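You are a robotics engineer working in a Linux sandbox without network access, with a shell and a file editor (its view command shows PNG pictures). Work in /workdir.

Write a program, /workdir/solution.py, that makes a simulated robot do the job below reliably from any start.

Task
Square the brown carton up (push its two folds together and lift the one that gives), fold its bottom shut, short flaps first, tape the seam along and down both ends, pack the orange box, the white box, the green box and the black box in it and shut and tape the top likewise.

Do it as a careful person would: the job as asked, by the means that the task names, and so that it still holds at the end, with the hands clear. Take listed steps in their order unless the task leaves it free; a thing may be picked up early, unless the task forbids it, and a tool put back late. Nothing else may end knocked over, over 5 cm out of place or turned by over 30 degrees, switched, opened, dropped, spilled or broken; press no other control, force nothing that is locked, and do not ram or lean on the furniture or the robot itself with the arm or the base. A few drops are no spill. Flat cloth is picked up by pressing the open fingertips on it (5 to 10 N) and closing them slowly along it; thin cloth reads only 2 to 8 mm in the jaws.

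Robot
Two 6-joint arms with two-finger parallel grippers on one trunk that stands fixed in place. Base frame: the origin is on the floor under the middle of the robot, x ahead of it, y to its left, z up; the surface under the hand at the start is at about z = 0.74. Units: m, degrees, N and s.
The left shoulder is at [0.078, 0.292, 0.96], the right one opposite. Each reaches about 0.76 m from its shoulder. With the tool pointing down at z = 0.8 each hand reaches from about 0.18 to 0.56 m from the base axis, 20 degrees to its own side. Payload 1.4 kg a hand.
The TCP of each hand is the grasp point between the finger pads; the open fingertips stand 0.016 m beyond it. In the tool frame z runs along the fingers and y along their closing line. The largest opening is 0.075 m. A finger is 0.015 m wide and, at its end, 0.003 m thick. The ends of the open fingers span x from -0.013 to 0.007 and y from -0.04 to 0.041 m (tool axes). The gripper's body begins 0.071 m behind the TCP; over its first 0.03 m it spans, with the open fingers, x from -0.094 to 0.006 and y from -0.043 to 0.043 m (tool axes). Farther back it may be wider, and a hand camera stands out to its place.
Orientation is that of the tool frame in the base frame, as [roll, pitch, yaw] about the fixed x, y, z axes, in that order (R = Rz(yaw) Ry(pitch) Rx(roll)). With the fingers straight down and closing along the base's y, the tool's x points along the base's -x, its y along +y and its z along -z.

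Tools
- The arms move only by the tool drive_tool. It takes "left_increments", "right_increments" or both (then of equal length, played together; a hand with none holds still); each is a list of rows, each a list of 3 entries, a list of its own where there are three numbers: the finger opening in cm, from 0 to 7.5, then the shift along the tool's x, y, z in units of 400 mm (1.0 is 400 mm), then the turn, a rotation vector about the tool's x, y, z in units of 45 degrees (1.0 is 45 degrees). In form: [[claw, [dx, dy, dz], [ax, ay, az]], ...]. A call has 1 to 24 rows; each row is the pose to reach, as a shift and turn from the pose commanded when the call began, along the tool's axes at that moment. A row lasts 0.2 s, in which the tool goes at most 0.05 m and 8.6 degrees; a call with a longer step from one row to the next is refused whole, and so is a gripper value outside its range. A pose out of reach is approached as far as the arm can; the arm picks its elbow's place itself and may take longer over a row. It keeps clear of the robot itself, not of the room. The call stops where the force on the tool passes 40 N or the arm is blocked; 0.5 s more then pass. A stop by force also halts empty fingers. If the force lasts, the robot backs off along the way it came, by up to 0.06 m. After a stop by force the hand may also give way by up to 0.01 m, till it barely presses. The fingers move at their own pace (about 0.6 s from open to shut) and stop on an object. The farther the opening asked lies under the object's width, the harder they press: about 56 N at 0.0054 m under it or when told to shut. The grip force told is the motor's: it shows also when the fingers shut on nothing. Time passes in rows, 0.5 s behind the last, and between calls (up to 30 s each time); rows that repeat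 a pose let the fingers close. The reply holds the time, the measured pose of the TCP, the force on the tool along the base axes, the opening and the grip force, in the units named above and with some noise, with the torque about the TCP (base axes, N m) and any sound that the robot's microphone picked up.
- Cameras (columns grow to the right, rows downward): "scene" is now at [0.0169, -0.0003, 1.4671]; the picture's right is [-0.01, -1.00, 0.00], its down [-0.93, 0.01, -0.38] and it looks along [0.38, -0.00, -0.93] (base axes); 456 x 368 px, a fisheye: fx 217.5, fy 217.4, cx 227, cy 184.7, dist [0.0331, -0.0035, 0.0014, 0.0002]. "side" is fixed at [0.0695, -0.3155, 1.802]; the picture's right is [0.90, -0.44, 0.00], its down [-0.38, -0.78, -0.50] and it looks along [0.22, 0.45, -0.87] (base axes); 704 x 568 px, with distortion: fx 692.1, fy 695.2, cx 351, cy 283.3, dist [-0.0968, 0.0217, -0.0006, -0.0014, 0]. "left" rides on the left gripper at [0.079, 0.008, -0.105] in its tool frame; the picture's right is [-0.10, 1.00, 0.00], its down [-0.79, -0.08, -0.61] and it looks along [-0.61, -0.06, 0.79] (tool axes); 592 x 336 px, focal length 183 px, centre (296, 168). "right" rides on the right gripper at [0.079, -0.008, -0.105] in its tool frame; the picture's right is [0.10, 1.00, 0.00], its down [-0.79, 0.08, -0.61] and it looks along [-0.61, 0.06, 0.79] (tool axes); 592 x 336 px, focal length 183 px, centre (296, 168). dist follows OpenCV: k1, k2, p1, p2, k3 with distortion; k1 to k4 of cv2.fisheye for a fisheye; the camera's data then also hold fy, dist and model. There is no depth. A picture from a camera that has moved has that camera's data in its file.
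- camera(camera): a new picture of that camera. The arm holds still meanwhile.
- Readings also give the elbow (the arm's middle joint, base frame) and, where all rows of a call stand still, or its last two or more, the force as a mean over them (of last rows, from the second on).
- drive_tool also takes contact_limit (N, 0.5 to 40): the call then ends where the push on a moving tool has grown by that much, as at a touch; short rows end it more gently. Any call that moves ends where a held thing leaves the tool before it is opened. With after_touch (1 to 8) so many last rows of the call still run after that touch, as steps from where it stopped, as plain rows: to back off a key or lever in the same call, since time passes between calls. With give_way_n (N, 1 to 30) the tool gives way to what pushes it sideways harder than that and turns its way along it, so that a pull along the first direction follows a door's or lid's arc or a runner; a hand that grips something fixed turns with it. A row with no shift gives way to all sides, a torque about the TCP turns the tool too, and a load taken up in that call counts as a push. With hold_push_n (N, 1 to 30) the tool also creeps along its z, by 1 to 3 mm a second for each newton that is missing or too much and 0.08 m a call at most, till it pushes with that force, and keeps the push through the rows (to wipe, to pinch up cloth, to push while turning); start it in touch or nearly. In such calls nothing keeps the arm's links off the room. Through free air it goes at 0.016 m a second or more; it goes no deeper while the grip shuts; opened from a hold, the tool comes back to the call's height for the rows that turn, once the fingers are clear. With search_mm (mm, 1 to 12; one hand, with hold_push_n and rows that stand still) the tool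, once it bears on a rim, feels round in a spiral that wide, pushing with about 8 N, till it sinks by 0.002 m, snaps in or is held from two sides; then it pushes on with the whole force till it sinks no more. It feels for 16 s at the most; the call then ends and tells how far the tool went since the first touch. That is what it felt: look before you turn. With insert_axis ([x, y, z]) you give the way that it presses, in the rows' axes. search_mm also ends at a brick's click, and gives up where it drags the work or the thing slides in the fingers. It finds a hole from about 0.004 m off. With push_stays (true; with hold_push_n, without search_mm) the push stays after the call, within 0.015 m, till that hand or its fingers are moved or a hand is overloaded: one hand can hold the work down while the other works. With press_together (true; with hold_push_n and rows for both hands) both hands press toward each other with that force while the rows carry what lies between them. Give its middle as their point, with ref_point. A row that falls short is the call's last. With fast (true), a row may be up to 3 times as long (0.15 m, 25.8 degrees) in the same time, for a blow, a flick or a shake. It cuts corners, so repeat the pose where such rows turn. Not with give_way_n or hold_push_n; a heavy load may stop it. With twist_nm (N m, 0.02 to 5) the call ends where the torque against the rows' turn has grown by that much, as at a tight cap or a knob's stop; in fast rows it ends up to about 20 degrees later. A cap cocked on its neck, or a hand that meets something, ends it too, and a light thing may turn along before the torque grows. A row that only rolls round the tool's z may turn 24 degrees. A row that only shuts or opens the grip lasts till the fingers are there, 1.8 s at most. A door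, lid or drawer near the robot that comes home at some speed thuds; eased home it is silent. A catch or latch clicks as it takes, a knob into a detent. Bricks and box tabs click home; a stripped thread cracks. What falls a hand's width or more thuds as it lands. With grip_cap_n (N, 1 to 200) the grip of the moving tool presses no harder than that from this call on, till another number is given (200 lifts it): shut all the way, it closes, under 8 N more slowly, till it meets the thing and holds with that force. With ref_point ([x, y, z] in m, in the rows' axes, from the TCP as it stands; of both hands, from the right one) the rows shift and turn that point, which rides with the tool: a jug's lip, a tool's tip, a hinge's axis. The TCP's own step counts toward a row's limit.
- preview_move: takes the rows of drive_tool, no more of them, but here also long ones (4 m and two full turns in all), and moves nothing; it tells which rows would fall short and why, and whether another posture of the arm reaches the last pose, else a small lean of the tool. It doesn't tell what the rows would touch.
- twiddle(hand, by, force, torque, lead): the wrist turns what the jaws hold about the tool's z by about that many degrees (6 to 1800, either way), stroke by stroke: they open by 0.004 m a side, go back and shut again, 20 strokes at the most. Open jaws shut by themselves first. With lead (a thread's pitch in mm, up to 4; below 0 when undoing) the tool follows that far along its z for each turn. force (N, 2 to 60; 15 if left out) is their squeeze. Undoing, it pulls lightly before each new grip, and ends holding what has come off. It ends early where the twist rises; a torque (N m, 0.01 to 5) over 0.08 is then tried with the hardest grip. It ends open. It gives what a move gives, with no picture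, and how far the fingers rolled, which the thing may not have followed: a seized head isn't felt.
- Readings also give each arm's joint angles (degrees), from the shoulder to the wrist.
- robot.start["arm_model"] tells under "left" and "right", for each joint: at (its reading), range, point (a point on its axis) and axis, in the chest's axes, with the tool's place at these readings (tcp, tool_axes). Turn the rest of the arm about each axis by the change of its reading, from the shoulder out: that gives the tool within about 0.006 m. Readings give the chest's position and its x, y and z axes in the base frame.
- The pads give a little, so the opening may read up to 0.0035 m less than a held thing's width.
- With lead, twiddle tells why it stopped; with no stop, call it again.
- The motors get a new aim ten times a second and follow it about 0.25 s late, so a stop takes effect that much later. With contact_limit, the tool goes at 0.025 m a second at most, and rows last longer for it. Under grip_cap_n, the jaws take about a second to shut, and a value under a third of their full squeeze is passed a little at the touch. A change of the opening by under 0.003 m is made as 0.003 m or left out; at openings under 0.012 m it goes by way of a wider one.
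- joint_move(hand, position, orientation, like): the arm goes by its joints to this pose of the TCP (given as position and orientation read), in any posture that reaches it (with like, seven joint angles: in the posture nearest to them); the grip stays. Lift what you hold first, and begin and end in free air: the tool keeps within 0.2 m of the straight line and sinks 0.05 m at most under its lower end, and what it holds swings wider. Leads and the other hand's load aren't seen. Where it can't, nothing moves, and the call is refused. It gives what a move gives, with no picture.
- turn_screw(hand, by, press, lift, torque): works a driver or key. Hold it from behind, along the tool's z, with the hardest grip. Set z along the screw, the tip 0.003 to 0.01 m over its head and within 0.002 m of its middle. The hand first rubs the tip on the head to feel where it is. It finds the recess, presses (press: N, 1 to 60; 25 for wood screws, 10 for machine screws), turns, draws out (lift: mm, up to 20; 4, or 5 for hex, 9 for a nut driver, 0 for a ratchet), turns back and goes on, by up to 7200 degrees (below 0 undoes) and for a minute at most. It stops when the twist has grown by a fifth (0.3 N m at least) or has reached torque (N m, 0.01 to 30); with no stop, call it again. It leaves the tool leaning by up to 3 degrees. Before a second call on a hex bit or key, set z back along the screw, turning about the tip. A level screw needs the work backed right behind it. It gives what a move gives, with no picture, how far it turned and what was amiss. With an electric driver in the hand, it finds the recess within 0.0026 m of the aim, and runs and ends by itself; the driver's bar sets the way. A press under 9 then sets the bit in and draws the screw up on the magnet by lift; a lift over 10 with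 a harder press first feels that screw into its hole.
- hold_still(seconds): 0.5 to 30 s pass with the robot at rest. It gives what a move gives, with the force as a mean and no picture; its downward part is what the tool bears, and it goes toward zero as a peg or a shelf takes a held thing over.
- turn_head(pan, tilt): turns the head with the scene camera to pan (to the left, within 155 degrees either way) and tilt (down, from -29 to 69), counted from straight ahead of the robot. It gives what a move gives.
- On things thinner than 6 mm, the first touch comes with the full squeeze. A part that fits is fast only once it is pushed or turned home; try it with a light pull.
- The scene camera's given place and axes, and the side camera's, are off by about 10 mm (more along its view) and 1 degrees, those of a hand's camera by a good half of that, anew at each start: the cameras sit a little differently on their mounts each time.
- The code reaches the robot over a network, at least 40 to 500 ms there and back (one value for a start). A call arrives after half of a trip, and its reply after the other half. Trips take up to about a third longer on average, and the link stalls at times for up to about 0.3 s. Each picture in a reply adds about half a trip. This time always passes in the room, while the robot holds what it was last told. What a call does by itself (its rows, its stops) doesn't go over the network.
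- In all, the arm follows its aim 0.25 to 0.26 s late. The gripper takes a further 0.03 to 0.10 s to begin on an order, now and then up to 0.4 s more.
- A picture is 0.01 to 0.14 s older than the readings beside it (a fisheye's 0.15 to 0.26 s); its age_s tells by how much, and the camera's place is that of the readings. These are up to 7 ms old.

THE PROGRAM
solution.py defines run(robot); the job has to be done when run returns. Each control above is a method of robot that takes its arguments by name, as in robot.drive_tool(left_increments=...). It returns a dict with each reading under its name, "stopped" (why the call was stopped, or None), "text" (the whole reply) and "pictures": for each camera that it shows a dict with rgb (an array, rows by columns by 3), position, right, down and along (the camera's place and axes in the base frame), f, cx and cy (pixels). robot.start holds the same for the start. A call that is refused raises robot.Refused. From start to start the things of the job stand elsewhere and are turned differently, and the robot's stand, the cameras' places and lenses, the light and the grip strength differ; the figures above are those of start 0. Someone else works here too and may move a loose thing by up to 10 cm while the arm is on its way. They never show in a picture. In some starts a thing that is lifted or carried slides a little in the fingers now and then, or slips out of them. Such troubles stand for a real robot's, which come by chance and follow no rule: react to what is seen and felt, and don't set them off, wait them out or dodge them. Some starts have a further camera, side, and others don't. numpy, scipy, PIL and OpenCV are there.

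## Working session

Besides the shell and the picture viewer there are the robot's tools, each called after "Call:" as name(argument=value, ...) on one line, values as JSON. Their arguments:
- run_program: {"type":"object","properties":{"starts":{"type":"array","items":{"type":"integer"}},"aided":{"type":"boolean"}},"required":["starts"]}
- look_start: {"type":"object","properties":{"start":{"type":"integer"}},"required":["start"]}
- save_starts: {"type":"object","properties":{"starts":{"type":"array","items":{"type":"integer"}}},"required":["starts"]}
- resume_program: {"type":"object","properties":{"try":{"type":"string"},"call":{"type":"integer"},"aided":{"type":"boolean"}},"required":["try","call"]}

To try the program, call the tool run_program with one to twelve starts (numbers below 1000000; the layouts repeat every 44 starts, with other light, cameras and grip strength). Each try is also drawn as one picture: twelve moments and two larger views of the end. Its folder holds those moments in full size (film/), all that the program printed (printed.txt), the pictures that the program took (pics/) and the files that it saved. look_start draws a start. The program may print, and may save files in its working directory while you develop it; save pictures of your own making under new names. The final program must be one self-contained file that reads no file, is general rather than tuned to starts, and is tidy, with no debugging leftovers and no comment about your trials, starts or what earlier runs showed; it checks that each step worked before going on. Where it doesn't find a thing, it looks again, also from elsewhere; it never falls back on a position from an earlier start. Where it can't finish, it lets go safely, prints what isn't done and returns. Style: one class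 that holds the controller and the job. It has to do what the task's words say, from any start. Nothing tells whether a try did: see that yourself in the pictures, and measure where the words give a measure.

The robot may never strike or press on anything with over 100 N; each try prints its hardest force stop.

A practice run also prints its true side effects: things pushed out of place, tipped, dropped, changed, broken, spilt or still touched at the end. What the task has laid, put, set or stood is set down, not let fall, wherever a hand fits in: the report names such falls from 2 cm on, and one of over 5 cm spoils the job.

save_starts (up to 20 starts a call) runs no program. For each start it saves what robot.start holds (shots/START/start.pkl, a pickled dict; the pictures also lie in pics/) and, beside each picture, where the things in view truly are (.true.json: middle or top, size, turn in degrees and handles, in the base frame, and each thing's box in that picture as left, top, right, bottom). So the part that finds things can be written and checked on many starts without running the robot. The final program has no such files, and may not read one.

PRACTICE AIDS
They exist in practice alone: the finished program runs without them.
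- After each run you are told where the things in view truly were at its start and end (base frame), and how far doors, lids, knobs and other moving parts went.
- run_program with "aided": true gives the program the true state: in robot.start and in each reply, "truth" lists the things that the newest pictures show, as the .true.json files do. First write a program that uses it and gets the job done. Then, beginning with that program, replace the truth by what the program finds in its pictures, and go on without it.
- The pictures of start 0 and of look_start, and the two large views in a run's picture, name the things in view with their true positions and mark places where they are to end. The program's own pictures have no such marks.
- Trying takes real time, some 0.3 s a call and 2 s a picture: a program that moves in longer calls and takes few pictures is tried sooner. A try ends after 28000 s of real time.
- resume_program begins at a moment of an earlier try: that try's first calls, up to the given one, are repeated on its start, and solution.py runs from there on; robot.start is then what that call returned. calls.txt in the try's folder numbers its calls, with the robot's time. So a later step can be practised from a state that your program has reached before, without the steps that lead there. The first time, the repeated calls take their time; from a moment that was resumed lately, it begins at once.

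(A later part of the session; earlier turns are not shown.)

```bash
cd /workdir && ls && wc -l src/*.py && cat dev/mk2.sh && cat /tmp/body1.py
```

```text
__pycache__
dev
pics
runs
shots
solution.py
src
start0
v
  480 src/a_geo.py
  299 src/b_core.py
   81 src/c_calib.py
  348 src/d_makeup.py
  267 src/e_tape.py
  320 src/f_boxes.py
   52 src/g_job.py
    3 src/z_end.py
 1850 total
#!/bin/bash
# usage: mk2.sh [run/start call|mark]... < body (defines main(b))
cd /workdir
python3 - "$@" > /tmp/res.py <<'P'
import sys,pickle,base64,glob,json
R=[]
for r,c in zip(sys.argv[1::2],sys.argv[2::2]):
    a=r.split("/"); d=glob.glob("/workdir/runs/%03d_start%s"%(int(a[0]),a[1] if len(a)>1 else "*"))[0]; f=open(d+'/states.pkl','rb'); got=None
    try:
        while True:
            x=pickle.load(f)
            if str(x['n'])==c or x['step']==c: got=x
    except EOFError: pass
    t=[x['r'].get('clock') for x in map(json.loads,open(d+'/calls.jsonl')) if x['n']==got['n']][0]
    R.append((t,base64.b64encode(pickle.dumps(got)).decode())); print('resume',d.split('/')[-1],'call',got['n'],t,file=sys.stderr)
print('RESUMES=%r'%R)
P
cat /tmp/res.py src/[a-y]_*.py dev/wrap.py - > solution.py
python3 -m py_compile solution.py
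def main(b):
    global LAST
    if RESUME:
        if RESUME['n']==467: b.note_drop('white',RIGHT); b.far_end=0.65; b.fixtures=[CHEST_PLATE]+[r for f in b.fixtures for r in rims(*f[0][:3],TOTE)]; LAST='black'
        if RESUME['n']==197: LAST='stood'
        if RESUME['n']==533: b.gun_hold=b.TAPING_HOLD; b.claw[LEFT]=0; b.gun_shape=gun_lying
        b.let_go()
    b.run()
```

```bash
cd /workdir && cat src/a_geo.py
```

```text
"""Makes up a flat carton, tapes its bottom, packs four boxes and shuts and tapes its top.

Lengths are in metres and angles in degrees. A pose is a pair (position, rotation matrix) in the
base frame. A solid is the array of corners of a convex body.
"""
import contextlib
import functools
import itertools

import cv2
import numpy as np
from scipy.ndimage import gaussian_filter1d
from scipy.spatial.transform import Rotation

LEFT, RIGHT = HANDS = ('left', 'right')
SIDE, OTHER = {LEFT: 1, RIGHT: -1}, {LEFT: RIGHT, RIGHT: LEFT}
X, Y, Z = np.eye(3)
DOWN = np.diag([-1.0, 1.0, -1.0])
TABLE = 0.74

# The arms: joint ranges, link lengths, and how far each joint yields (degrees per N m).
RANGES = np.array([[-148, 173], [-88, 118], [2, 175], [-88, 88], [2, 178], [-118, 118]], float)
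SHOULDER, UPPER_ARM, WRIST = 0.02, 0.264, 0.0741
FOREARM = np.array([-0.06, 0, 0.245])
TOOL = np.array([0.044, 0, 0.1663])
YIELD = np.array([0.17, 0.17, 0.17, 5.05, 5.05, 5.05])
FLEX = 0.00025
TIP = np.array([-0.002, 0, 0.016])
OPEN = 7.5
CHEST_PLATE = (-0.335, 0, 0, 0.83), np.array([1, 1, 0.08])

# The carton's inside, the half heights of its walls, its flaps and its card; the boxes.
LENGTH, WIDTH, FLAP, CARD = 0.19, 0.13, 0.065, 0.004
HALF_FLAT = (LENGTH + WIDTH) / 2
HINGES = (0.0465, 0.042, 0.0465, 0.042)
ALL_UP, HALF_IN, SHORT_IN = (0, 0, 0, 0), (0, 58, 0, 58), (0, 95, 0, 95)
CREASED, SHUT = (52, 95, 52, 95), (90, 95, 90, 95)
FLAT = np.array([0.223, 0.328, 0.01])
BOX, BOX_ON_SIDE = np.array([0.072, 0.048, 0.034]), np.array([0.072, 0.034, 0.048])
BOXES = ('orange', 'white', 'green', 'black')
TOTE = np.array([0.19, 0.19, 0.042])

# The tape gun's frame has x from the handle to the nose and z up as it lies; it is drawn along toward -y.
ROLLER, ROLLER_RADIUS = np.array([0.1415, -0.0505, 0.003]), 0.012
SEAM = [(x, HINGES[0] + CARD / 2) for x in np.linspace(-0.085, 0.085, 18)]
ROLLER_WAY = (LENGTH / 2 + CARD + ROLLER_RADIUS, HINGES[0] + CARD / 2 + ROLLER_RADIUS)
GUN = np.array([0.307, 0.125, 0.058])
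GUN_MIDDLE, GUN_WEIGHT = np.array([0.03, 0, 0]), 4.5

# For each colour: the range of log(r/g), of log(g/b) and of the brightest channel, and the mix of
# channels that sets it off best from the bench.
MAT = np.array([93, 145, 184])
COLOURS = {
    'mat': ((-0.7, -0.28), (-0.45, -0.08), (110, 255), None),
    'brown': ((0.06, 0.36), (0.13, 0.55), (45, 255), (1, 0, -1)),
    'orange': ((0.36, 1.0), (0.15, 1.6), (60, 255), (1, 0, -1)),
    'green': ((-2.5, -0.25), (0.1, 1.2), (30, 255), (0, 1, -1)),
    'white': ((-0.12, 0.1), (-0.1, 0.1), (190, 255), (1, 0, 0)),
    'black': ((-0.2, 0.1), (-0.2, 0.1), (0, 100), (0, 0, -1)),
    'grey': ((-0.1, 0.04), (-0.08, 0.05), (115, 200), None),
    'blue': ((-2.0, -0.3), (-2.5, -0.7), (70, 255), None),
    'red': ((0.4, 3.0), (-0.3, 0.2), (70, 255), (1, -0.5, -0.5)),
}


class Failure(RuntimeError):
    """A step of the job that could not be done."""


class Stopped(Failure):
    """A move that the robot ended early."""


def vec(*values):
    return np.array(values, float)


def unit(v):
    return v / np.linalg.norm(v)


def rot(axis, degrees):
    x, y, z = axis
    cross = np.array([[0, -z, y], [z, 0, -x], [-y, x, 0]])
    angle = np.radians(degrees)
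    return np.eye(3) + np.sin(angle) * cross + (1 - np.cos(angle)) * cross @ cross


def turned(rotation_vector):
    return Rotation.from_rotvec(rotation_vector, degrees=True).as_matrix()


def turn_between(start, end):
    """The rotation vector from one orientation to another, in the axes of the first."""
    return Rotation.from_matrix(start.T @ end).as_rotvec(degrees=True)


def bearing(v):
    return np.degrees(np.arctan2(v[1], v[0]))


def wrap(angle, period):
    return (angle + period / 2) % period - period / 2


def facing(hand, lean=0, tilt=0, yaw=0, roll=0):
    """Fingers down, rolled, leant with the tips inward, tilted with the tips ahead, then yawed."""
    side = SIDE[hand]
    return rot(Z, yaw) @ rot(Y, -tilt) @ rot(X, -side * lean) @ rot(Z, side * roll) @ DOWN


def tip_at(point, axes):
    """The pose that has the fingertips at a point."""
    return point - axes @ TIP, axes


def tip_on(point, axes, normal=Z):
    """The same for shut fingers whose corner is to touch a surface there."""
    return tip_at(point + np.abs(normal @ axes) @ (0.0075, 0.003, 0) * normal, axes)


def arm_base(hand):
    return vec(0.06, 0.3 * SIDE[hand], 0.96)


def links(hand, q):
    """The shoulder, elbow, two wrist points and TCP at some joint angles, and the tool's axes."""
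    side = SIDE[hand]
    steps = ((rot(Z, -side * q[0]), SHOULDER * X), (rot(Y, q[1]), UPPER_ARM * Z), (rot(Y, q[2]), FOREARM),
             (rot(Y, q[3]), WRIST * Z), (rot(X, side * (90 - q[4])) @ rot(Z, -side * q[5]), TOOL))
    points, axes = [arm_base(hand)], np.eye(3)
    for joint, link in steps:
        axes = axes @ joint
        points.append(points[-1] + axes @ link)
    return points[1:], axes


def forward(hand, q):
    points, axes = links(hand, q)
    return points[-1], axes


def inverse(hand, position, axes):
    """The joint angles for a pose, and the reach (in mm) that the arm has left there."""
    side = SIDE[hand]
    wrist = position - axes @ TOOL - arm_base(hand)
    heading = bearing(wrist)
    local = rot(Z, -heading) @ axes
    pitch = (np.arctan2(local[0, 2], local[2, 2]) + 0.4 * np.pi) % (2 * np.pi) - 0.4 * np.pi
    out = np.hypot(*wrist[:2]) - SHOULDER - WRIST * np.sin(pitch)
    up = wrist[2] - WRIST * np.cos(pitch)
    forearm, span = np.linalg.norm(FOREARM), np.hypot(out, up)
    bend = np.arccos(np.clip((span ** 2 - UPPER_ARM ** 2 - forearm ** 2) / (2 * UPPER_ARM * forearm), -1, 1))
    shoulder = np.arctan2(out, up) - np.arctan2(forearm * np.sin(bend), UPPER_ARM + forearm * np.cos(bend))
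    elbow = bend + np.arctan2(-FOREARM[0], FOREARM[2])
    q = np.degrees([0, shoulder, elbow, pitch - shoulder - elbow,
                    np.pi / 2 + side * np.arcsin(np.clip(local[1, 2], -1, 1)),
                    -side * np.arctan2(local[1, 0], local[1, 1])])
    q[0] = -side * heading
    return q, (UPPER_ARM + forearm - span) * 1000


def arm_with_errors(hand, q, errors):
    """The tool's pose on an arm whose joints' zeros (six errors), place (three) and plumb (two) are off."""
    position, axes = forward(hand, q + errors[:6])
    plumb = rot(X, errors[9]) @ rot(Y, errors[10])
    return arm_base(hand) + plumb @ (position - arm_base(hand)) + errors[6:9], plumb @ axes


def block(low, high):
    return np.array(list(itertools.product(*zip(low, high))), float)


def placed(solid, position, axes):
    return solid @ axes.T + position


def hand_solids(opening):
    """Fingers, body, wrist and camera in the tool frame, at an opening in metres."""
    finger = vec((0.006, 0, 0.016), (-0.009, 0, 0.016), (0.006, 0.003, 0.016), (-0.009, 0.003, 0.016),
                 (0.006, 0, -0.065), (0.006, 0.024, -0.055), (-0.094, 0, -0.047), (-0.094, 0, -0.065),
                 (-0.094, 0.012, -0.055), (-0.05, 0.036, -0.06), (-0.02, 0.036, -0.06)) + opening / 2 * Y
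    return [finger, finger * (1, -1, 1), block((-0.094, -0.05, -0.09), (0.006, 0.05, -0.064)),
            block((-0.078, -0.034, -0.2), (-0.01, 0.034, -0.09)), block((0.06, -0.025, -0.127), (0.098, 0.025, -0.089))]


@functools.lru_cache
def hand_points(opening):
    """Points all over the hand, in the tool frame."""
    return np.array([a + (b - a) * share for solid in hand_solids(opening)
                     for a, b in itertools.combinations(solid, 2) for share in np.linspace(0, 1, 7)])


def clearance(pose, opening, obstacles):
    """How near a hand comes to the table or to obstacles, each a cuboid's (x, y, yaw, underside) and size."""
    points = placed(hand_points(opening), *pose[:2])
    gaps = [np.abs((points - (x, y, base + size[2] / 2)) @ rot(Z, yaw)) - size / 2 for (x, y, yaw, base), size in obstacles]
    return min([points[:, 2].min() - TABLE] + [gap.max(1).min() for gap in gaps])


def covers(obstacle, point):
    """Whether a point lies over or under an obstacle."""
    (x, y, yaw, _), size = obstacle
    return np.all(np.abs(vec(point[0] - x, point[1] - y, 0) @ rot(Z, yaw)) < size / 2)


def cheapest(plans):
    """The plan with the least cost, which is its first entry, or None if no cost is finite."""
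    return min((plan for plan in plans if np.isfinite(plan[0])), key=lambda plan: plan[0], default=None)


def carton_solids(centre, axes, fold=90, upper=ALL_UP, lower=ALL_UP):
    """The carton's four walls, each followed by its flaps toward +z and -z, folded in by the given angles.

    In the carton's frame x runs along the long walls and z along the tube. The walls face -y, +x, +y and -x.
    """
    across = rot(Z, fold) @ X
    corner = -(LENGTH * X + WIDTH * across) / 2
    solids = []
    for i, along in enumerate((X, across, -X, -across)):
        span, out = (LENGTH, WIDTH)[i % 2], np.cross(along, Z)
        wall = block((-CARD / 2, 0, -HINGES[i]), (span + CARD / 2, CARD, HINGES[i]))
        flap = block((CARD / 2, -CARD / 2, 0), (span - CARD / 2, CARD / 2, FLAP + i % 2 * CARD / 2))
        solids.append(placed(wall, corner, np.c_[along, out, Z]))
        for end, angle in ((1, upper[i]), (-1, lower[i])):
            flap_axes = rot(along, -end * angle) @ np.c_[along, out, end * Z]
            solids.append(placed(flap, corner + out * CARD / 2 + end * HINGES[i] * Z, flap_axes))
        corner = corner + span * along
    return [placed(solid, centre, axes) for solid in solids]


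def lying(x, y, yaw, skew=0, fold=2):
    """The solids of the carton on its side, with its bottom toward the robot; flat unless a fold is given."""
    fold += skew * np.sin(np.radians(fold))
    centre = vec(x, y, TABLE + CARD + WIDTH / 2 * np.sin(np.radians(fold)))
    return carton_solids(centre, rot(Z, yaw) @ np.c_[-Y, Z, -X], fold)


def on_flaps(x, y, yaw, skew=0, upper=ALL_UP):
    """The solids of the carton standing on its open flaps, out of square by a skew."""
    return carton_solids(vec(x, y, TABLE + HINGES[0] + FLAP), rot(Z, yaw), 90 + skew, upper)


def upright(x, y, yaw, skew=0, upper=ALL_UP):
    """The solids of the carton standing on its shut bottom."""
    return carton_solids(vec(x, y, TABLE + HINGES[0] + CARD / 4), rot(Z, yaw), 90 + skew, upper, SHUT)


def on_end(x, y, yaw, skew=0, upper=ALL_UP):
    """The solids of the carton standing on a short wall, with its open top toward the robot."""
    return carton_solids(vec(x, y, TABLE + LENGTH / 2 + CARD), rot(Z, yaw) @ rot(Y, -90), 90 + skew, upper, SHUT)


def frame_of(solids, yaw):
    """The (centre, axes) of a carton with some solids."""
    return np.mean(solids[::3], axis=(0, 1)), rot(Z, yaw)


def bounds(solids):
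    """The obstacle that takes up the same room as a carton with some solids."""
    yaw = bearing(solids[0][4] - solids[0][0])
    corners = np.concatenate(solids) @ rot(Z, yaw)
    middle = rot(Z, yaw) @ (corners.min(0) + corners.max(0)) / 2
    return (*middle[:2], yaw, corners[:, 2].min()), np.ptp(corners, axis=0)


def rims(x, y, yaw, size):
    """The obstacles that the four walls of an open case make."""
    return [((*(vec(x, y, 0) + rot(Z, yaw + turn) @ X * (size[0] - 0.006) / 2)[:2], yaw + turn, TABLE), vec(0.006, *size[1:]))
            for turn in (0, 90, 180, 270)]


def box_solids(x, y, yaw, base=TABLE, size=BOX):
    """A box's top face and the whole box."""
    return [placed(block(size * (-0.5, -0.5, low), size * (0.5, 0.5, 1)), vec(x, y, base), rot(Z, yaw)) for low in (1, 0)]


def gun_solids(position, axes):
    """The red parts of the tape gun: its handle and the hub of its roll."""
    hub = np.array([vec(0.035, 0.008, 0.025) + rot(Z, angle) @ (0.0365 * X) for angle in range(0, 360, 24)])
    return [placed(solid, position, axes) for solid in (block((-0.152, -0.027, -0.015), (-0.024, -0.007, 0.014)), hub)]


def gun_lying(x, y, yaw):
    return gun_solids(vec(x, y, TABLE + GUN[2] / 2), rot(Z, yaw))


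def gun_overturned(x, y, yaw):
    """The red parts that show when the gun lies on its roll, with the handle where gun_lying has it."""
    hub = np.array([vec(0.055, -0.042, 0.02) + rot(Z, angle) @ (0.0365 * X) for angle in range(204, 340, 22)])
    return [placed(solid, vec(x, y, TABLE + GUN[2] / 2), rot(Z, yaw))
            for solid in (block((-0.132, -0.027, -0.022), (-0.036, -0.007, 0.004)), hub)]


def project(view, points):
    """Where points of the base frame lie in a picture."""
    local = (points - view['position']) @ view['axes']
    if view.get('model') == 'fisheye':
        radius = np.hypot(local[..., 0], local[..., 1]) + 1e-9
        angle = np.arctan2(radius, local[..., 2])
        scale = angle * np.polyval([*view['dist'][::-1], 1], angle ** 2) / radius
    else:
        scale = 1 / np.maximum(local[..., 2], 0.004)
    return local[..., :2] * scale[..., None] * (view['f'], view.get('fy', view['f'])) + (view['cx'], view['cy'])


def sample(image, pixels):
    pixels = pixels.astype(np.float32)
    return cv2.remap(image, pixels[..., 0], pixels[..., 1], cv2.INTER_LINEAR)


def is_colour(rgb, colour):
    logs = np.log(rgb + (40.0 if colour == 'black' else 3.0))
    values = (logs[..., 0] - logs[..., 1], logs[..., 1] - logs[..., 2], rgb.max(-1))
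    return np.all([(low <= value) & (value <= high) for value, (low, high) in zip(values, COLOURS[colour])], axis=0)


def balanced(rgb):
    """A picture with its exposure and colour cast taken out by the look of the bench mat, if that is in it."""
    mat = rgb[is_colour(rgb, 'mat')]
    gain = MAT / np.median(mat, axis=0) if len(mat) > 1500 else 1
    return np.where(rgb.min(-1, keepdims=True) > 236, 255, np.minimum(rgb * gain, 255)).astype(np.float32)


def shadow(view, solids):
    """The mask of the pixels that solids cover."""
    mask = np.zeros(view['rgb'].shape[:2], np.uint8)
    for solid in solids:
        if ((solid - view['position']) @ view['axes'][:, 2]).max() > 0.01:
            hull = cv2.convexHull(np.rint(project(view, solid) * 16).astype(np.int32))
            cv2.fillConvexPoly(mask, hull, 255, shift=4)
    return mask


def outline(view, solids, spacing=4):
    """Points on the unhidden silhouette of solids, as weights on their corners, and the outward normals."""
    corners = np.concatenate(solids)
    weights, tangents, first = [], [], 0
    for solid in solids:
        pixels = project(view, solid).astype(np.float32)
        hull = cv2.convexHull(pixels, returnPoints=False).ravel()
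        for i, j in zip(hull, np.roll(hull, -1)):
            count = int(min(np.linalg.norm(pixels[j] - pixels[i]) / spacing, 40))
            for share in (np.arange(count) + 1) / (count + 1):
                weights.append(np.zeros(len(corners)))
                weights[-1][[first + i, first + j]] = 1 - share, share
                tangents.append(solid[j] - solid[i])
        first += len(solid)
    weights, tangents = np.reshape(weights, (-1, len(corners))), np.reshape(tangents, (-1, 3))
    pixels = project(view, weights @ corners)
    normals = (project(view, weights @ corners + 0.01 * tangents) - pixels)[:, ::-1] * (1, -1)
    normals /= np.linalg.norm(normals, axis=1, keepdims=True)
    if not len(pixels):
        return weights, normals
    probes = pixels[:, None] + normals[:, None] * vec(-3, 2, 4)[:, None]
    keep = (sample(shadow(view, solids), probes)[:, 1:] < 128).all(1) & sample(view['clear'], probes).all(1)
    return weights[keep], normals[keep]


def find_edges(view, pixels, normals, colour, reach):
    """How far along each normal a region of some colour ends; NaN where it doesn't within reach."""
    steps = np.arange(-reach - 4, reach + 4.1, 0.5)
    probes = pixels[:, None] + normals[:, None] * steps[:, None]
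    strips = sample(view['rgb'], probes)
    fall = -gaussian_filter1d(strips @ COLOURS[colour][3], 1.6, axis=1, order=1)
    inside = is_colour(strips, colour)
    clear = sample(view['clear'], probes) > 0
    ends = (np.roll(inside, 4, 1) | np.roll(inside, 7, 1)) & ~np.roll(inside, -7, 1) & np.roll(clear, -4, 1)
    peaks = (fall >= np.roll(fall, 1, 1)) & (fall >= np.roll(fall, -1, 1)) & (fall > 2.5) & (np.abs(steps) <= reach)
    score = fall * (ends & peaks) / (1 + (steps / reach) ** 2)
    rows, best = np.arange(len(pixels)), score.argmax(1)
    before, at, after = (fall[rows, best + k] for k in (-1, 0, 1))
    offsets = steps[best] + 0.25 * (after - before) / np.maximum(2 * at - before - after, 1e-6)
    return np.where(score[rows, best] > 0, offsets, np.nan)


def fit_outline(build, start, spread, colour, reaches, extra=lambda x: ()):
    """Fits the parameters of build(x) -> (solids, views) so that the silhouettes lie on the pictures' edges.

    Spread is how far each parameter may be off its start; extra(x) gives further, weighted residuals.
    Returns the parameters and, for each view, its number of silhouette points and of those on an edge.
    """
    start, spread = np.asarray(start, float), np.asarray(spread, float)
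    change = np.zeros(len(start))
    for reach in reaches:
        solids, views = build(start + change * spread)
        marks, counts = [], []
        for view in views:
            weights, normals = outline(view, solids)
            pixels = project(view, weights @ np.concatenate(solids))
            offsets = find_edges(view, pixels, normals, colour, reach) if len(pixels) else np.zeros(0)
            found = ~np.isnan(offsets)
            marks.append((weights[found], normals[found], (pixels + normals * offsets[:, None])[found]))
            counts.append((len(offsets), np.sum(np.abs(offsets[found]) < 1.2)))

        def misses(change):
            x = start + change * spread
            solids, views = build(x)
            corners = np.concatenate(solids)
            return np.concatenate([np.sum((project(view, weights @ corners) - edges) * normals, axis=1)
                                   for view, (weights, normals, edges) in zip(views, marks)] + [extra(x)])

        miss = misses(change)
        slopes = np.array([(misses(change + 0.01 * e) - miss) / 0.01 for e in np.eye(len(start))]).T
        step, edge_count = np.zeros(len(start)), sum(len(mark[0]) for mark in marks)
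        for tolerance in np.geomspace(reach, max(0.5, reach / 8), 5):
            trust = 0.5 / (1 + ((miss + slopes @ step) / tolerance) ** 2)
            trust[edge_count:] = 1
            step = -np.linalg.solve(slopes.T * trust @ slopes + np.eye(len(start)), slopes.T * trust @ miss + change)
        change += step
    return start + change * spread, np.array(counts)


def level_grid(x, y, height, half, cell):
    steps = np.arange(-half, half + 1) * cell
    return np.dstack([*np.meshgrid(x + steps, y + steps, indexing='ij'), np.full((len(steps),) * 2, height)])


def search(view, shape, colour, guess, reach, yaws, cell=0.003, core=slice(None)):
    """The (x, y, yaw) near a guess at which the solids shape(x, y, yaw) best match a colour, and a score up to 1.

    The core solids should have the colour, and nothing should have it just outside all the solids.
    """
    corners = np.concatenate(shape(*guess[:2], 0))
    half, play = int(np.linalg.norm(np.ptp(corners, axis=0)) / 1.5 / cell) + 8, int(reach / cell)
    places = level_grid(*guess[:2], np.concatenate(shape(*guess[:2], 0)[core])[:, 2].mean(), half + play, cell)
    pixels = project(view, places)
    votes = np.where(is_colour(sample(view['rgb'], pixels), colour), 1, -1) * (sample(view['clear'], pixels) > 0)
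    found = []
    for yaw in yaws:
        solids = shape(*guess[:2], yaw)
        inside, whole = (sample(shadow(view, part), pixels[play:-play, play:-play]) // 128
                         for part in (solids[core], solids))
        rim = cv2.dilate(whole, np.ones((7, 7))) - whole
        pattern = inside / max(inside.sum(), 1) - rim / max(rim.sum(), 1)
        scores = cv2.matchTemplate(votes.astype(np.float32), pattern.astype(np.float32) / 2, cv2.TM_CCORR)
        row, column = np.unravel_index(scores.argmax(), scores.shape)
        found.append((scores.max(), *places[row + half, column + half, :2], yaw))
    score, *pose = max(found)
    return vec(*pose), score


def locate(view, shape, colour, guess, reach, turn, core=slice(None)):
    """A coarse search within some reach and turn of a guess, and then a fine one."""
    guess = search(view, shape, colour, guess, reach, guess[2] + np.arange(-turn, turn + 1, 10), 0.004, core)[0]
    return search(view, shape, colour, guess, 0.015, guess[2] + np.arange(-14, 15, 2), 0.0015, core)


def fit_box(view, colour, guess, reach, turn, size=BOX):
    """The (x, y, yaw) of a box within some reach and turn of a guess, and a score.

    The print is filtered out first. The white box stands out by its top only, and the black one is
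    also tried in a brightened picture, which parts it from its shadow.
    """
    shape = functools.partial(box_solids, base=guess[3], size=size)
    plain = cv2.morphologyEx(view['rgb'], cv2.MORPH_CLOSE if colour == 'white' else cv2.MORPH_OPEN,
                             np.ones((7, 7) if view['camera'] in HANDS else (3, 3)))
    views = [dict(view, rgb=plain * gain) for gain in ((1, 1.25, 1.5) if colour == 'black' else (1,))]
    cores = [slice(1)] * (colour == 'white') + [slice(2)] * (colour != 'white' or size is not BOX)
    rough, score, view, core = max(((*locate(view, shape, colour, guess, reach, turn, core), view, core)
                                    for view in views for core in cores), key=lambda found: found[1])
    return fit_outline(lambda x: (shape(*x)[core], [view]), rough, (0.01, 0.01, 20), colour, (3, 2, 2, 1.5))[0], score


def fit_carton(view, shape, guess, reach, turn):
    """The (x, y, yaw, skew) near a guess of the carton whose solids are shape(x, y, yaw, skew), and a score up to 1."""
    rough, cover = search(view, shape, 'brown', guess, reach, guess[2] + np.arange(-turn, turn + 1, 3))
    place, [(points, matched)] = fit_outline(lambda x: (shape(*x), [view]), (*rough, 0), (0.02, 0.02, 5, 4), 'brown',
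                                             (7, 5, 3, 2))
    return place, matched / max(points, 20) * (cover > 0.5)


def tape_cover(view, carton, spots):
    """The share of some (x, z) in the seam's plane at which the carton is more orange than to either side."""
    points = np.array([[(x, y, z) for y in (-0.044, -0.01, 0.01, 0.044)] for x, z in spots])
    rgb = sample(cv2.blur(view['rgb'], (3, 3)), project(view, placed(points, *carton)))
    tint = np.log((rgb[..., 0] + 3) / (rgb[..., 2] + 3))
    return np.mean(tint[:, 1:3].min(1) > np.maximum(tint[:, ::3].max(1), 0.3) + 0.13)
```

```bash
cd /workdir && cat src/b_core.py src/c_calib.py
```

```text
class CartonPacker:
    """The controller and the job."""

    HEAD_TILT = 65
    PARKED = vec(-65, -10, 105, 70, 90, 0)
    REST_POSTURE = vec(0, 20, 100, 60, 90, 0)
    FINGER_ENDS = vec((0.004, -0.04, 0.015), (0.004, 0.04, 0.015))

    def __init__(self, robot):
        self.robot = robot
        self.reading = robot.start
        self.arm_errors = {hand: np.zeros(11) for hand in HANDS}
        self.mount_errors = {camera: np.zeros(6) for camera in (*HANDS, 'scene')}
        self.command = {hand: self.read_pose(hand) for hand in HANDS}
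        self.aim = dict(self.command)
        self.claw = {hand: OPEN for hand in HANDS}
        self.burden = {hand: None for hand in HANDS}
        self.heard = ''
        self.boxes, self.dropped, self.row, self.fixtures, self.far_end = {}, set(), [], [], np.inf
        self.flat = self.spot = self.shape = self.solids = self.skew = self.floor = None
        self.gun_shape = self.gun_place = self.gun_home = self.gun_hold = self.steer = self.taped = None

    # ---- Readings and motion. Poses are true ones: the arms' errors are taken out on the way. ----

    def read_pose(self, hand):
        return (np.array(self.reading[hand + '_position'], float),
                Rotation.from_euler('xyz', self.reading[hand + '_orientation'], degrees=True).as_matrix())

    def read_joints(self, hand):
        return inverse(hand, *self.read_pose(hand))[0]

    def true_pose(self, hand, q):
        return arm_with_errors(hand, q, self.arm_errors[hand])

    def pose(self, hand):
        return self.true_pose(hand, self.read_joints(hand))

    def tip(self, hand):
        position, axes = self.pose(hand)
        return position + axes @ TIP

    def force(self, hand):
        return np.array(self.reading.get(hand + '_mean force', self.reading[hand + '_contact_force']), float)

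    def opening(self, hand):
        return self.reading[hand + '_grip_width']

    def joints_for(self, hand, pose):
        """The joint readings at a pose, and the margin to the end of the arm's reach (negative beyond it)."""
        errors = self.arm_errors[hand]
        plumb = rot(X, errors[9]) @ rot(Y, errors[10])
        q, reach = inverse(hand, (pose[0] - errors[6:9] - arm_base(hand)) @ plumb + arm_base(hand), plumb.T @ pose[1])
        q = q - errors[:6]
        return q, min(reach / 2 - 1, *(q - RANGES[:, 0]), *(RANGES[:, 1] - q))

    def margin(self, hand, pose):
        return self.joints_for(hand, pose)[1]

    def reaching(self, hand, pose_for, axes, margin=6, most=48):
        """The pose_for(axes) whose axes are tilted away from the arm's base as little as its reach allows."""
        pivot = np.cross(unit((pose_for(axes)[0] - arm_base(hand)) * (1, 1, 0)), Z)
        poses = []
        for tilt in range(0, most + 1, 2):
            poses.append(pose_for(rot(pivot, tilt) @ axes))
            if self.margin(hand, poses[-1]) >= margin:
                break
        return max(poses, key=lambda pose: self.margin(hand, pose))

    def yielding(self, hand, q, force, point):
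        """How far the joints yield while the tool exerts a force at one of its points."""
        def place(q):
            return placed(point, *self.true_pose(hand, q))
        return YIELD * [(place(q + 0.01 * e) - place(q)) @ force / np.radians(0.01) for e in np.eye(6)]

    def pushing(self, hand, pose, force, point=TIP):
        """The aim that leaves the soft arm at a pose while it exerts a force."""
        q = self.joints_for(hand, (pose[0] + FLEX * force, pose[1]))[0]
        return self.true_pose(hand, q + self.yielding(hand, q, force, point))

    def poke(self, hand, point, axes, force=0 * Z, place=tip_at):
        """The aim for shut fingers that press with their tips at a point."""
        return (*self.reaching(hand, lambda axes: self.pushing(hand, place(point, axes), force), axes), 0)

    def joint_aim(self, hand, pose):
        """The joint angles to command for a pose, with the sag under what the hand carries made up for."""
        q = self.joints_for(hand, pose)[0]
        return q if self.burden[hand] is None else q + self.yielding(hand, q, *self.burden[hand])

    def move(self, left=(), right=(), step=0.04, hold=0, **options):
        """Leads the hands together through poses, each with an optional finger opening in cm as third entry.

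        A row covers at most step metres; hold repeats the last row.
        """
        ways = {hand: way if isinstance(way, list) else [way] for hand, way in zip(HANDS, (left, right)) if way}
        rows = {hand: [] for hand in ways}
        for i in range(max(map(len, ways.values()))):
            goals = {hand: way[min(i, len(way) - 1)] for hand, way in ways.items()}
            turns = {hand: turn_between(self.aim[hand][1], goals[hand][1]) for hand in ways}
            count = int(max(max(np.linalg.norm(goals[hand][0] - self.aim[hand][0]) / step,
                                np.linalg.norm(turns[hand]) / 7.5) for hand in ways) - 1e-3) + 1
            for hand, (position, axes, *claw) in goals.items():
                start, start_axes = self.aim[hand]
                self.claw[hand] = claw[0] if claw else self.claw[hand]
                for share in np.arange(1, count + 1) / count:
                    pose = start + (position - start) * share, start_axes @ turned(turns[hand] * share)
                    rows[hand].append((self.joint_aim(hand, pose), self.claw[hand]))
                self.aim[hand] = position, axes
        self.play({hand: rows[hand] + rows[hand][-1:] * hold for hand in rows}, **options)

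    def follow(self, stages, **options):
        """Moves through stages, each of which holds a pose for every hand that takes part."""
        self.move(**{hand: [stage[hand] for stage in stages] for hand in stages[0]}, **options)

    def swing(self, left=None, right=None, hold=0):
        """Takes the hands through free air to poses, with the joints turning evenly and no dip on the way."""
        rows = {}
        for hand, goal in zip(HANDS, (left, right)):
            if goal:
                start, end = inverse(hand, *self.command[hand])[0], self.joint_aim(hand, goal)
                floor = min(self.underside(hand, start), self.underside(hand, end))
                self.aim[hand], self.claw[hand] = goal[:2], goal[2] if len(goal) > 2 else self.claw[hand]
                rows[hand] = []
                for share in [*(0.5 - 0.5 * np.cos(np.linspace(0, np.pi, 8)[1:]))] + [1] * hold:
                    q = start + (end - start) * share
                    while self.underside(hand, q) < floor - 0.003:
                        q[1] -= 0.5
                    rows[hand].append((q, self.claw[hand]))
        self.play(rows)

    def underside(self, hand, q):
        return placed(np.concatenate(hand_solids(0.075)), *self.true_pose(hand, q))[:, 2].min()

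    def play(self, rows, **options):
        """Drives rows of (joint readings, finger opening), with rows put in between where a step is too long."""
        here = {hand: inverse(hand, *self.command[hand])[0] for hand in rows}
        poses = {hand: [] for hand in rows}
        for row in zip(*rows.values()):
            goals = {hand: np.clip(q, RANGES[:, 0] + 1, RANGES[:, 1] - 1) for hand, (q, _) in zip(rows, row)}
            for count in itertools.count(1):
                parts = {hand: [forward(hand, q) for q in np.linspace(here[hand], goals[hand], count + 1)]
                         for hand in rows}
                if all(np.linalg.norm(b[0] - a[0]) < 0.048 and np.linalg.norm(turn_between(a[1], b[1])) < 8.4
                       and np.abs(goals[hand] - here[hand]).max() < 11 * count
                       for hand, part in parts.items() for a, b in zip(part, part[1:])):
                    break
            for hand, (_, claw) in zip(rows, row):
                poses[hand] += [(*pose, claw) for pose in parts[hand][1:]]
            here = goals
        for first in range(0, max(map(len, poses.values())), 24):
            increments = {}
            for hand in rows:
                origin, axes = self.command[hand]
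                increments[hand + '_increments'] = [
                    [float(claw), list((position - origin) @ axes / 0.4), list(turn_between(axes, goal) / 45)]
                    for position, goal, claw in poses[hand][first:first + 24]]
                self.command[hand] = poses[hand][first:first + 24][-1][:2]
            self.reading = self.robot.drive_tool(**increments, **options)
            self.heard += str(self.reading.get('heard', ''))
            trouble = self.reading['stopped'] or next((key for key in self.reading if 'out of reach' in key), None)
            if trouble:
                self.command.update({hand: self.read_pose(hand) for hand in rows})
                self.aim.update({hand: self.pose(hand) for hand in rows})
                raise Stopped(trouble)

    def settle(self, left=None, right=None, tolerance=0.0012, tries=3):
        """Brings the hands to poses in free air, making up for what the joints' friction leaves short."""
        goals = {hand: goal for hand, goal in zip(HANDS, (left, right)) if goal}
        self.move(hold=1, **goals)
        for _ in range(tries):
            rows = {}
            for hand, goal in goals.items():
                if np.linalg.norm(self.pose(hand)[0] - goal[0]) > tolerance:
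                    short = self.joints_for(hand, goal)[0] - self.read_joints(hand)
                    rows[hand] = [(inverse(hand, *self.command[hand])[0] + 0.8 * short, self.claw[hand])] * 2
            if rows:
                self.play(rows)

    def shifted(self, hand, offset, *claw):
        return (self.aim[hand][0] + offset, self.aim[hand][1], *claw)

    def lower(self, hand, depth, force=4, step=0.003):
        """Lowers a hand step by step until something bears it; tells if that happened within a depth."""
        self.move(hold=2, **{hand: self.shifted(hand, -step * Z)})
        free = self.force(hand)[2]
        for _ in range(round(depth / step) - 1):
            self.move(hold=2, **{hand: self.shifted(hand, -step * Z)})
            if self.force(hand)[2] > free + force:
                return True
        return False

    def bear_down(self, hand, aim_for, force):
        """Finds the rise at which aim_for(rise) has a hand press down with some force."""
        rise = 0
        for _ in range(4):
            self.move(hold=2, **{hand: aim_for(rise)})
            excess = self.force(hand)[2] - force
            if abs(excess) < 3:
                break
            rise += excess / 3500
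        return rise

    def grip(self, hand, claw, rows=4, **options):
        self.move(**{hand: self.shifted(hand, 0 * Z, claw)}, hold=rows - 1, **options)

    def wait(self, seconds):
        self.reading = self.robot.hold_still(seconds=seconds)

    def park(self, *hands):
        """Swings hands out to the sides, where they hide nothing from the head."""
        self.swing(**{hand: self.true_pose(hand, self.PARKED) for hand in hands})

    def back_off(self, *hands):
        """Draws hands out of whatever they are at, up and a little apart, in short moves that may each be stopped."""
        for rise in (0, 0.03, 0.04, 0.05, 0.13):
            for hand in hands:
                position, axes = self.pose(hand)
                position = position + np.clip(1 - position[2], 0, rise) * Z + 0.15 * rise * SIDE[hand] * Y
                position -= 0.02 * axes[:, 2] * (rise == 0)
                pose = self.reaching(hand, lambda axes: tip_at(position + self.pose(hand)[1] @ TIP, axes), axes, 3, 16)
                self.aim[hand] = pose
                with contextlib.suppress(Stopped):
                    self.play({hand: [(np.clip(self.joint_aim(hand, pose), *(RANGES.T + [[3], [-3]])), self.claw[hand])]})

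    # ---- Pictures ----

    def robot_solids(self, camera):
        """The parts of the robot that can hide something from a camera."""
        solids = [block((0.1, y, 0.86), (0.16, y + 0.1, 0.9)) for y in np.arange(-0.4, 0.35, 0.1)]
        for hand in HANDS:
            parts = [placed(solid, *self.pose(hand)) for solid in hand_solids(self.opening(hand))]
            joints = [block(point - size, point + size)
                      for point, size in zip(links(hand, self.read_joints(hand))[0], (0.038, 0.038, 0.046, 0.04))]
            solids += parts[:3] if hand == camera else parts + [np.r_[a, b] for a, b in zip(joints, joints[1:])]
        return solids

    def corrected(self, view, arm_errors, mount_errors):
        """A view with its camera moved from where it was reported to where the errors put it."""
        position, axes = view['reported']
        if view['camera'] in HANDS:
            read, read_axes = forward(view['camera'], view['joints'])
            true, true_axes = arm_with_errors(view['camera'], view['joints'], arm_errors)
            position, axes = true + true_axes @ read_axes.T @ (position - read), true_axes @ read_axes.T @ axes
        return dict(view, position=position + axes @ mount_errors[:3], axes=axes @ turned(mount_errors[3:]))

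    def look(self, camera):
        """A new picture, with its camera's true pose and the mask of what the robot doesn't hide."""
        view = dict(self.robot.camera(camera=camera)['pictures'][camera], camera=camera)
        axes = Rotation.from_matrix(np.c_[view['right'], view['down'], view['along']]).as_matrix()
        view.update(rgb=balanced(view['rgb']), reported=(np.array(view['position'], float), axes),
                    joints=self.read_joints(camera) if camera in HANDS else None)
        view = self.corrected(view, self.arm_errors.get(camera), self.mount_errors[camera])
        view['clear'] = 255 - cv2.dilate(shadow(view, self.robot_solids(camera)), np.ones((9, 9), np.uint8))
        return view

    def viewpoints(self):
        """Pictures of the bench from one place after another, for as long as more are asked for."""
        yield self.look('scene')
        for pan in (-20, 20):
            self.robot.turn_head(pan=pan, tilt=58)
            view = self.look('scene')
            self.robot.turn_head(pan=0, tilt=self.HEAD_TILT)
            yield view
        for hand in HANDS:
            if self.burden[hand] is None:
                self.swing(hold=2, **{hand: (vec(0.32, 0.2 * SIDE[hand], 1.01), facing(hand, 0, 16, -25 * SIDE[hand]), OPEN)})
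                view = self.look(hand)
                self.park(hand)
                yield view

    def seek(self, name, find):
        """What find(view) makes of the first picture in which it finds its thing."""
        for view in self.viewpoints():
            if (found := find(view)) is not None:
                return found
        raise Failure(f'the {name} was not found')

    def seek_carton(self, name, shapes, *searches):
        """The (x, y, yaw) of the carton, which has one of some shapes; a search is a (guess, reach, turn)."""
        def find(view):
            for where in searches:
                fits = [(*fit_carton(view, shape, *where), shape) for shape in shapes]
                place, score, shape = max(fits, key=lambda fit: fit[1])
                if score > 0.55:
                    return place, shape
            return None
        place, self.shape = self.seek(name, find)
        self.solids, self.skew = self.shape(*place), place[3]
        return place[:3]

    def confirm_carton(self):
        """Looks, with the hands about to touch it, whether the carton is still where it was found."""
        view, centre = self.look('scene'), np.concatenate(self.solids).mean(0)

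        def moved(x):
            return [placed(solid - centre, centre + (*x[:2], 0), rot(Z, x[2])) for solid in self.solids], [view]
        shift, [(points, matched)] = fit_outline(moved, np.zeros(3), (0.01, 0.01, 4), 'brown', (8, 4, 2))
        if matched < 0.4 * points or np.any(np.abs(shift) > (0.007, 0.007, 5)):
            raise Failure('the carton is not where it was')

    # ---- Calibration on the flat carton ----

    def find_flat(self):
        self.flat = self.seek_carton('flat carton', [lying], ((0.38, 0.03, 0), 0.26, 60))
        return self.flat

    def survey(self, hand, centre):
        """Pictures of a spot from one hand, in postures that differ in every joint."""
        views = []
        heading = bearing(centre - arm_base(hand))
        for lean, tilt, roll in ((30, 25, 40), (30, 25, -45), (10, 36, -60), (0, 14, 0), (-12, 25, -20),
                                 (0, 30, 70), (15, 38, 20)):
            axes = facing(hand, lean, tilt, heading, roll)
            position = centre + 0.02 * axes[:, 0]
            position += axes[:, 2] * (0.94 - position[2]) / axes[2, 2]
            position += max(0.165 - placed(hand_points(0.075), position, axes)[:, 0].min(), 0) * X
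            if self.margin(hand, (position, axes)) > 2:
                with contextlib.suppress(Stopped):
                    self.swing(hold=3, **{hand: (position, axes)})
                views.append(self.look(hand))
        self.park(hand)
        return views

    def fingertips(self, view, mount_errors):
        """Where the ends of the open fingers should be in a picture from their hand."""
        ends = placed(self.FINGER_ENDS, *forward(view['camera'], view['joints']))
        return project(self.corrected(view, np.zeros(11), mount_errors), ends)

    def find_fingertips(self, views):
        """Where one hand's pictures show the ends of its open fingers, which are dark in all of them."""
        brightest = np.max([view['rgb'].max(-1) for view in views], axis=0)
        found = []
        for column, row in self.fingertips(views[0], np.zeros(6)):
            columns, rows = np.meshgrid(np.arange(-22, 22, 0.25) + column, np.arange(-20, 30, 0.25) + row)
            patch = sample(brightest, np.dstack([columns, rows]))
            dark = patch < (np.percentile(patch, 3) + np.percentile(patch, 65)) / 2
            labels = cv2.connectedComponents(dark.astype(np.uint8))[1]
            finger = labels == np.bincount(labels[dark]).argmax()
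            end = np.argsort(rows[finger], kind='stable')[:200]
            found.append((columns[finger][end].mean(), rows[finger][end].mean()))
        return np.array(found)

    def fit_errors(self, views, flat):
        """Finds the errors of both arms and all cameras from pictures of the flat carton."""
        own = {hand: [view for view in views if view['camera'] == hand] for hand in HANDS}
        tips = {hand: self.find_fingertips(own[hand]) for hand in HANDS}

        def unpack(x):
            arms, mounts = {}, {'scene': x[3:9]}
            for hand, part in zip(HANDS, np.split(x[9:], 2)):
                # An arm's errors are known to cancel, more or less, at the tool in its resting posture.
                arms[hand], mounts[hand] = part[:11].copy(), part[11:]
                arms[hand][6:9] += (forward(hand, self.REST_POSTURE)[0] + part[6:9]
                                    - arm_with_errors(hand, self.REST_POSTURE, part)[0])
            return arms, mounts

        def build(x):
            arms, mounts = unpack(x)
            return lying(*x[:3]), [self.corrected(v, arms.get(v['camera']), mounts[v['camera']]) for v in views]

        def tip_misses(x):
            return np.ravel([self.fingertips(own[hand][0], unpack(x)[1][hand]) - tips[hand] for hand in HANDS]) / 0.6

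        camera_spread = (0.004, 0.004, 0.008, 0.6, 0.6, 0.6)
        arm_spread = (0.6, 0.6, 0.6, 5, 1.5, 1.5, 0.005, 0.005, 0.005, 1, 1, *camera_spread)
        spread = (0.02, 0.02, 2, *np.multiply(camera_spread, 2), *arm_spread, *arm_spread)
        x, counts = fit_outline(build, np.r_[flat, np.zeros(40)], spread, 'brown', (30, 16, 8, 4, 2.5, 2), tip_misses)
        if counts[:, 1].sum() < 0.6 * counts[:, 0].sum():
            raise Failure('the pictures of the flat carton do not agree')
        self.arm_errors, self.mount_errors = unpack(x)

    def calibrate(self):
        """Works out the errors of the arms and cameras from pictures of the flat carton."""
        self.robot.turn_head(pan=0, tilt=self.HEAD_TILT)
        self.park(*HANDS)
        flat = self.find_flat()
        views = [view for hand in HANDS for view in self.survey(hand, vec(*flat[:2], TABLE))]
        if np.any(np.abs(self.find_flat() - flat) > (0.002, 0.002, 1)):
            raise Failure('the flat carton was moved')
        self.fit_errors([self.look('scene')] + views, flat)
```

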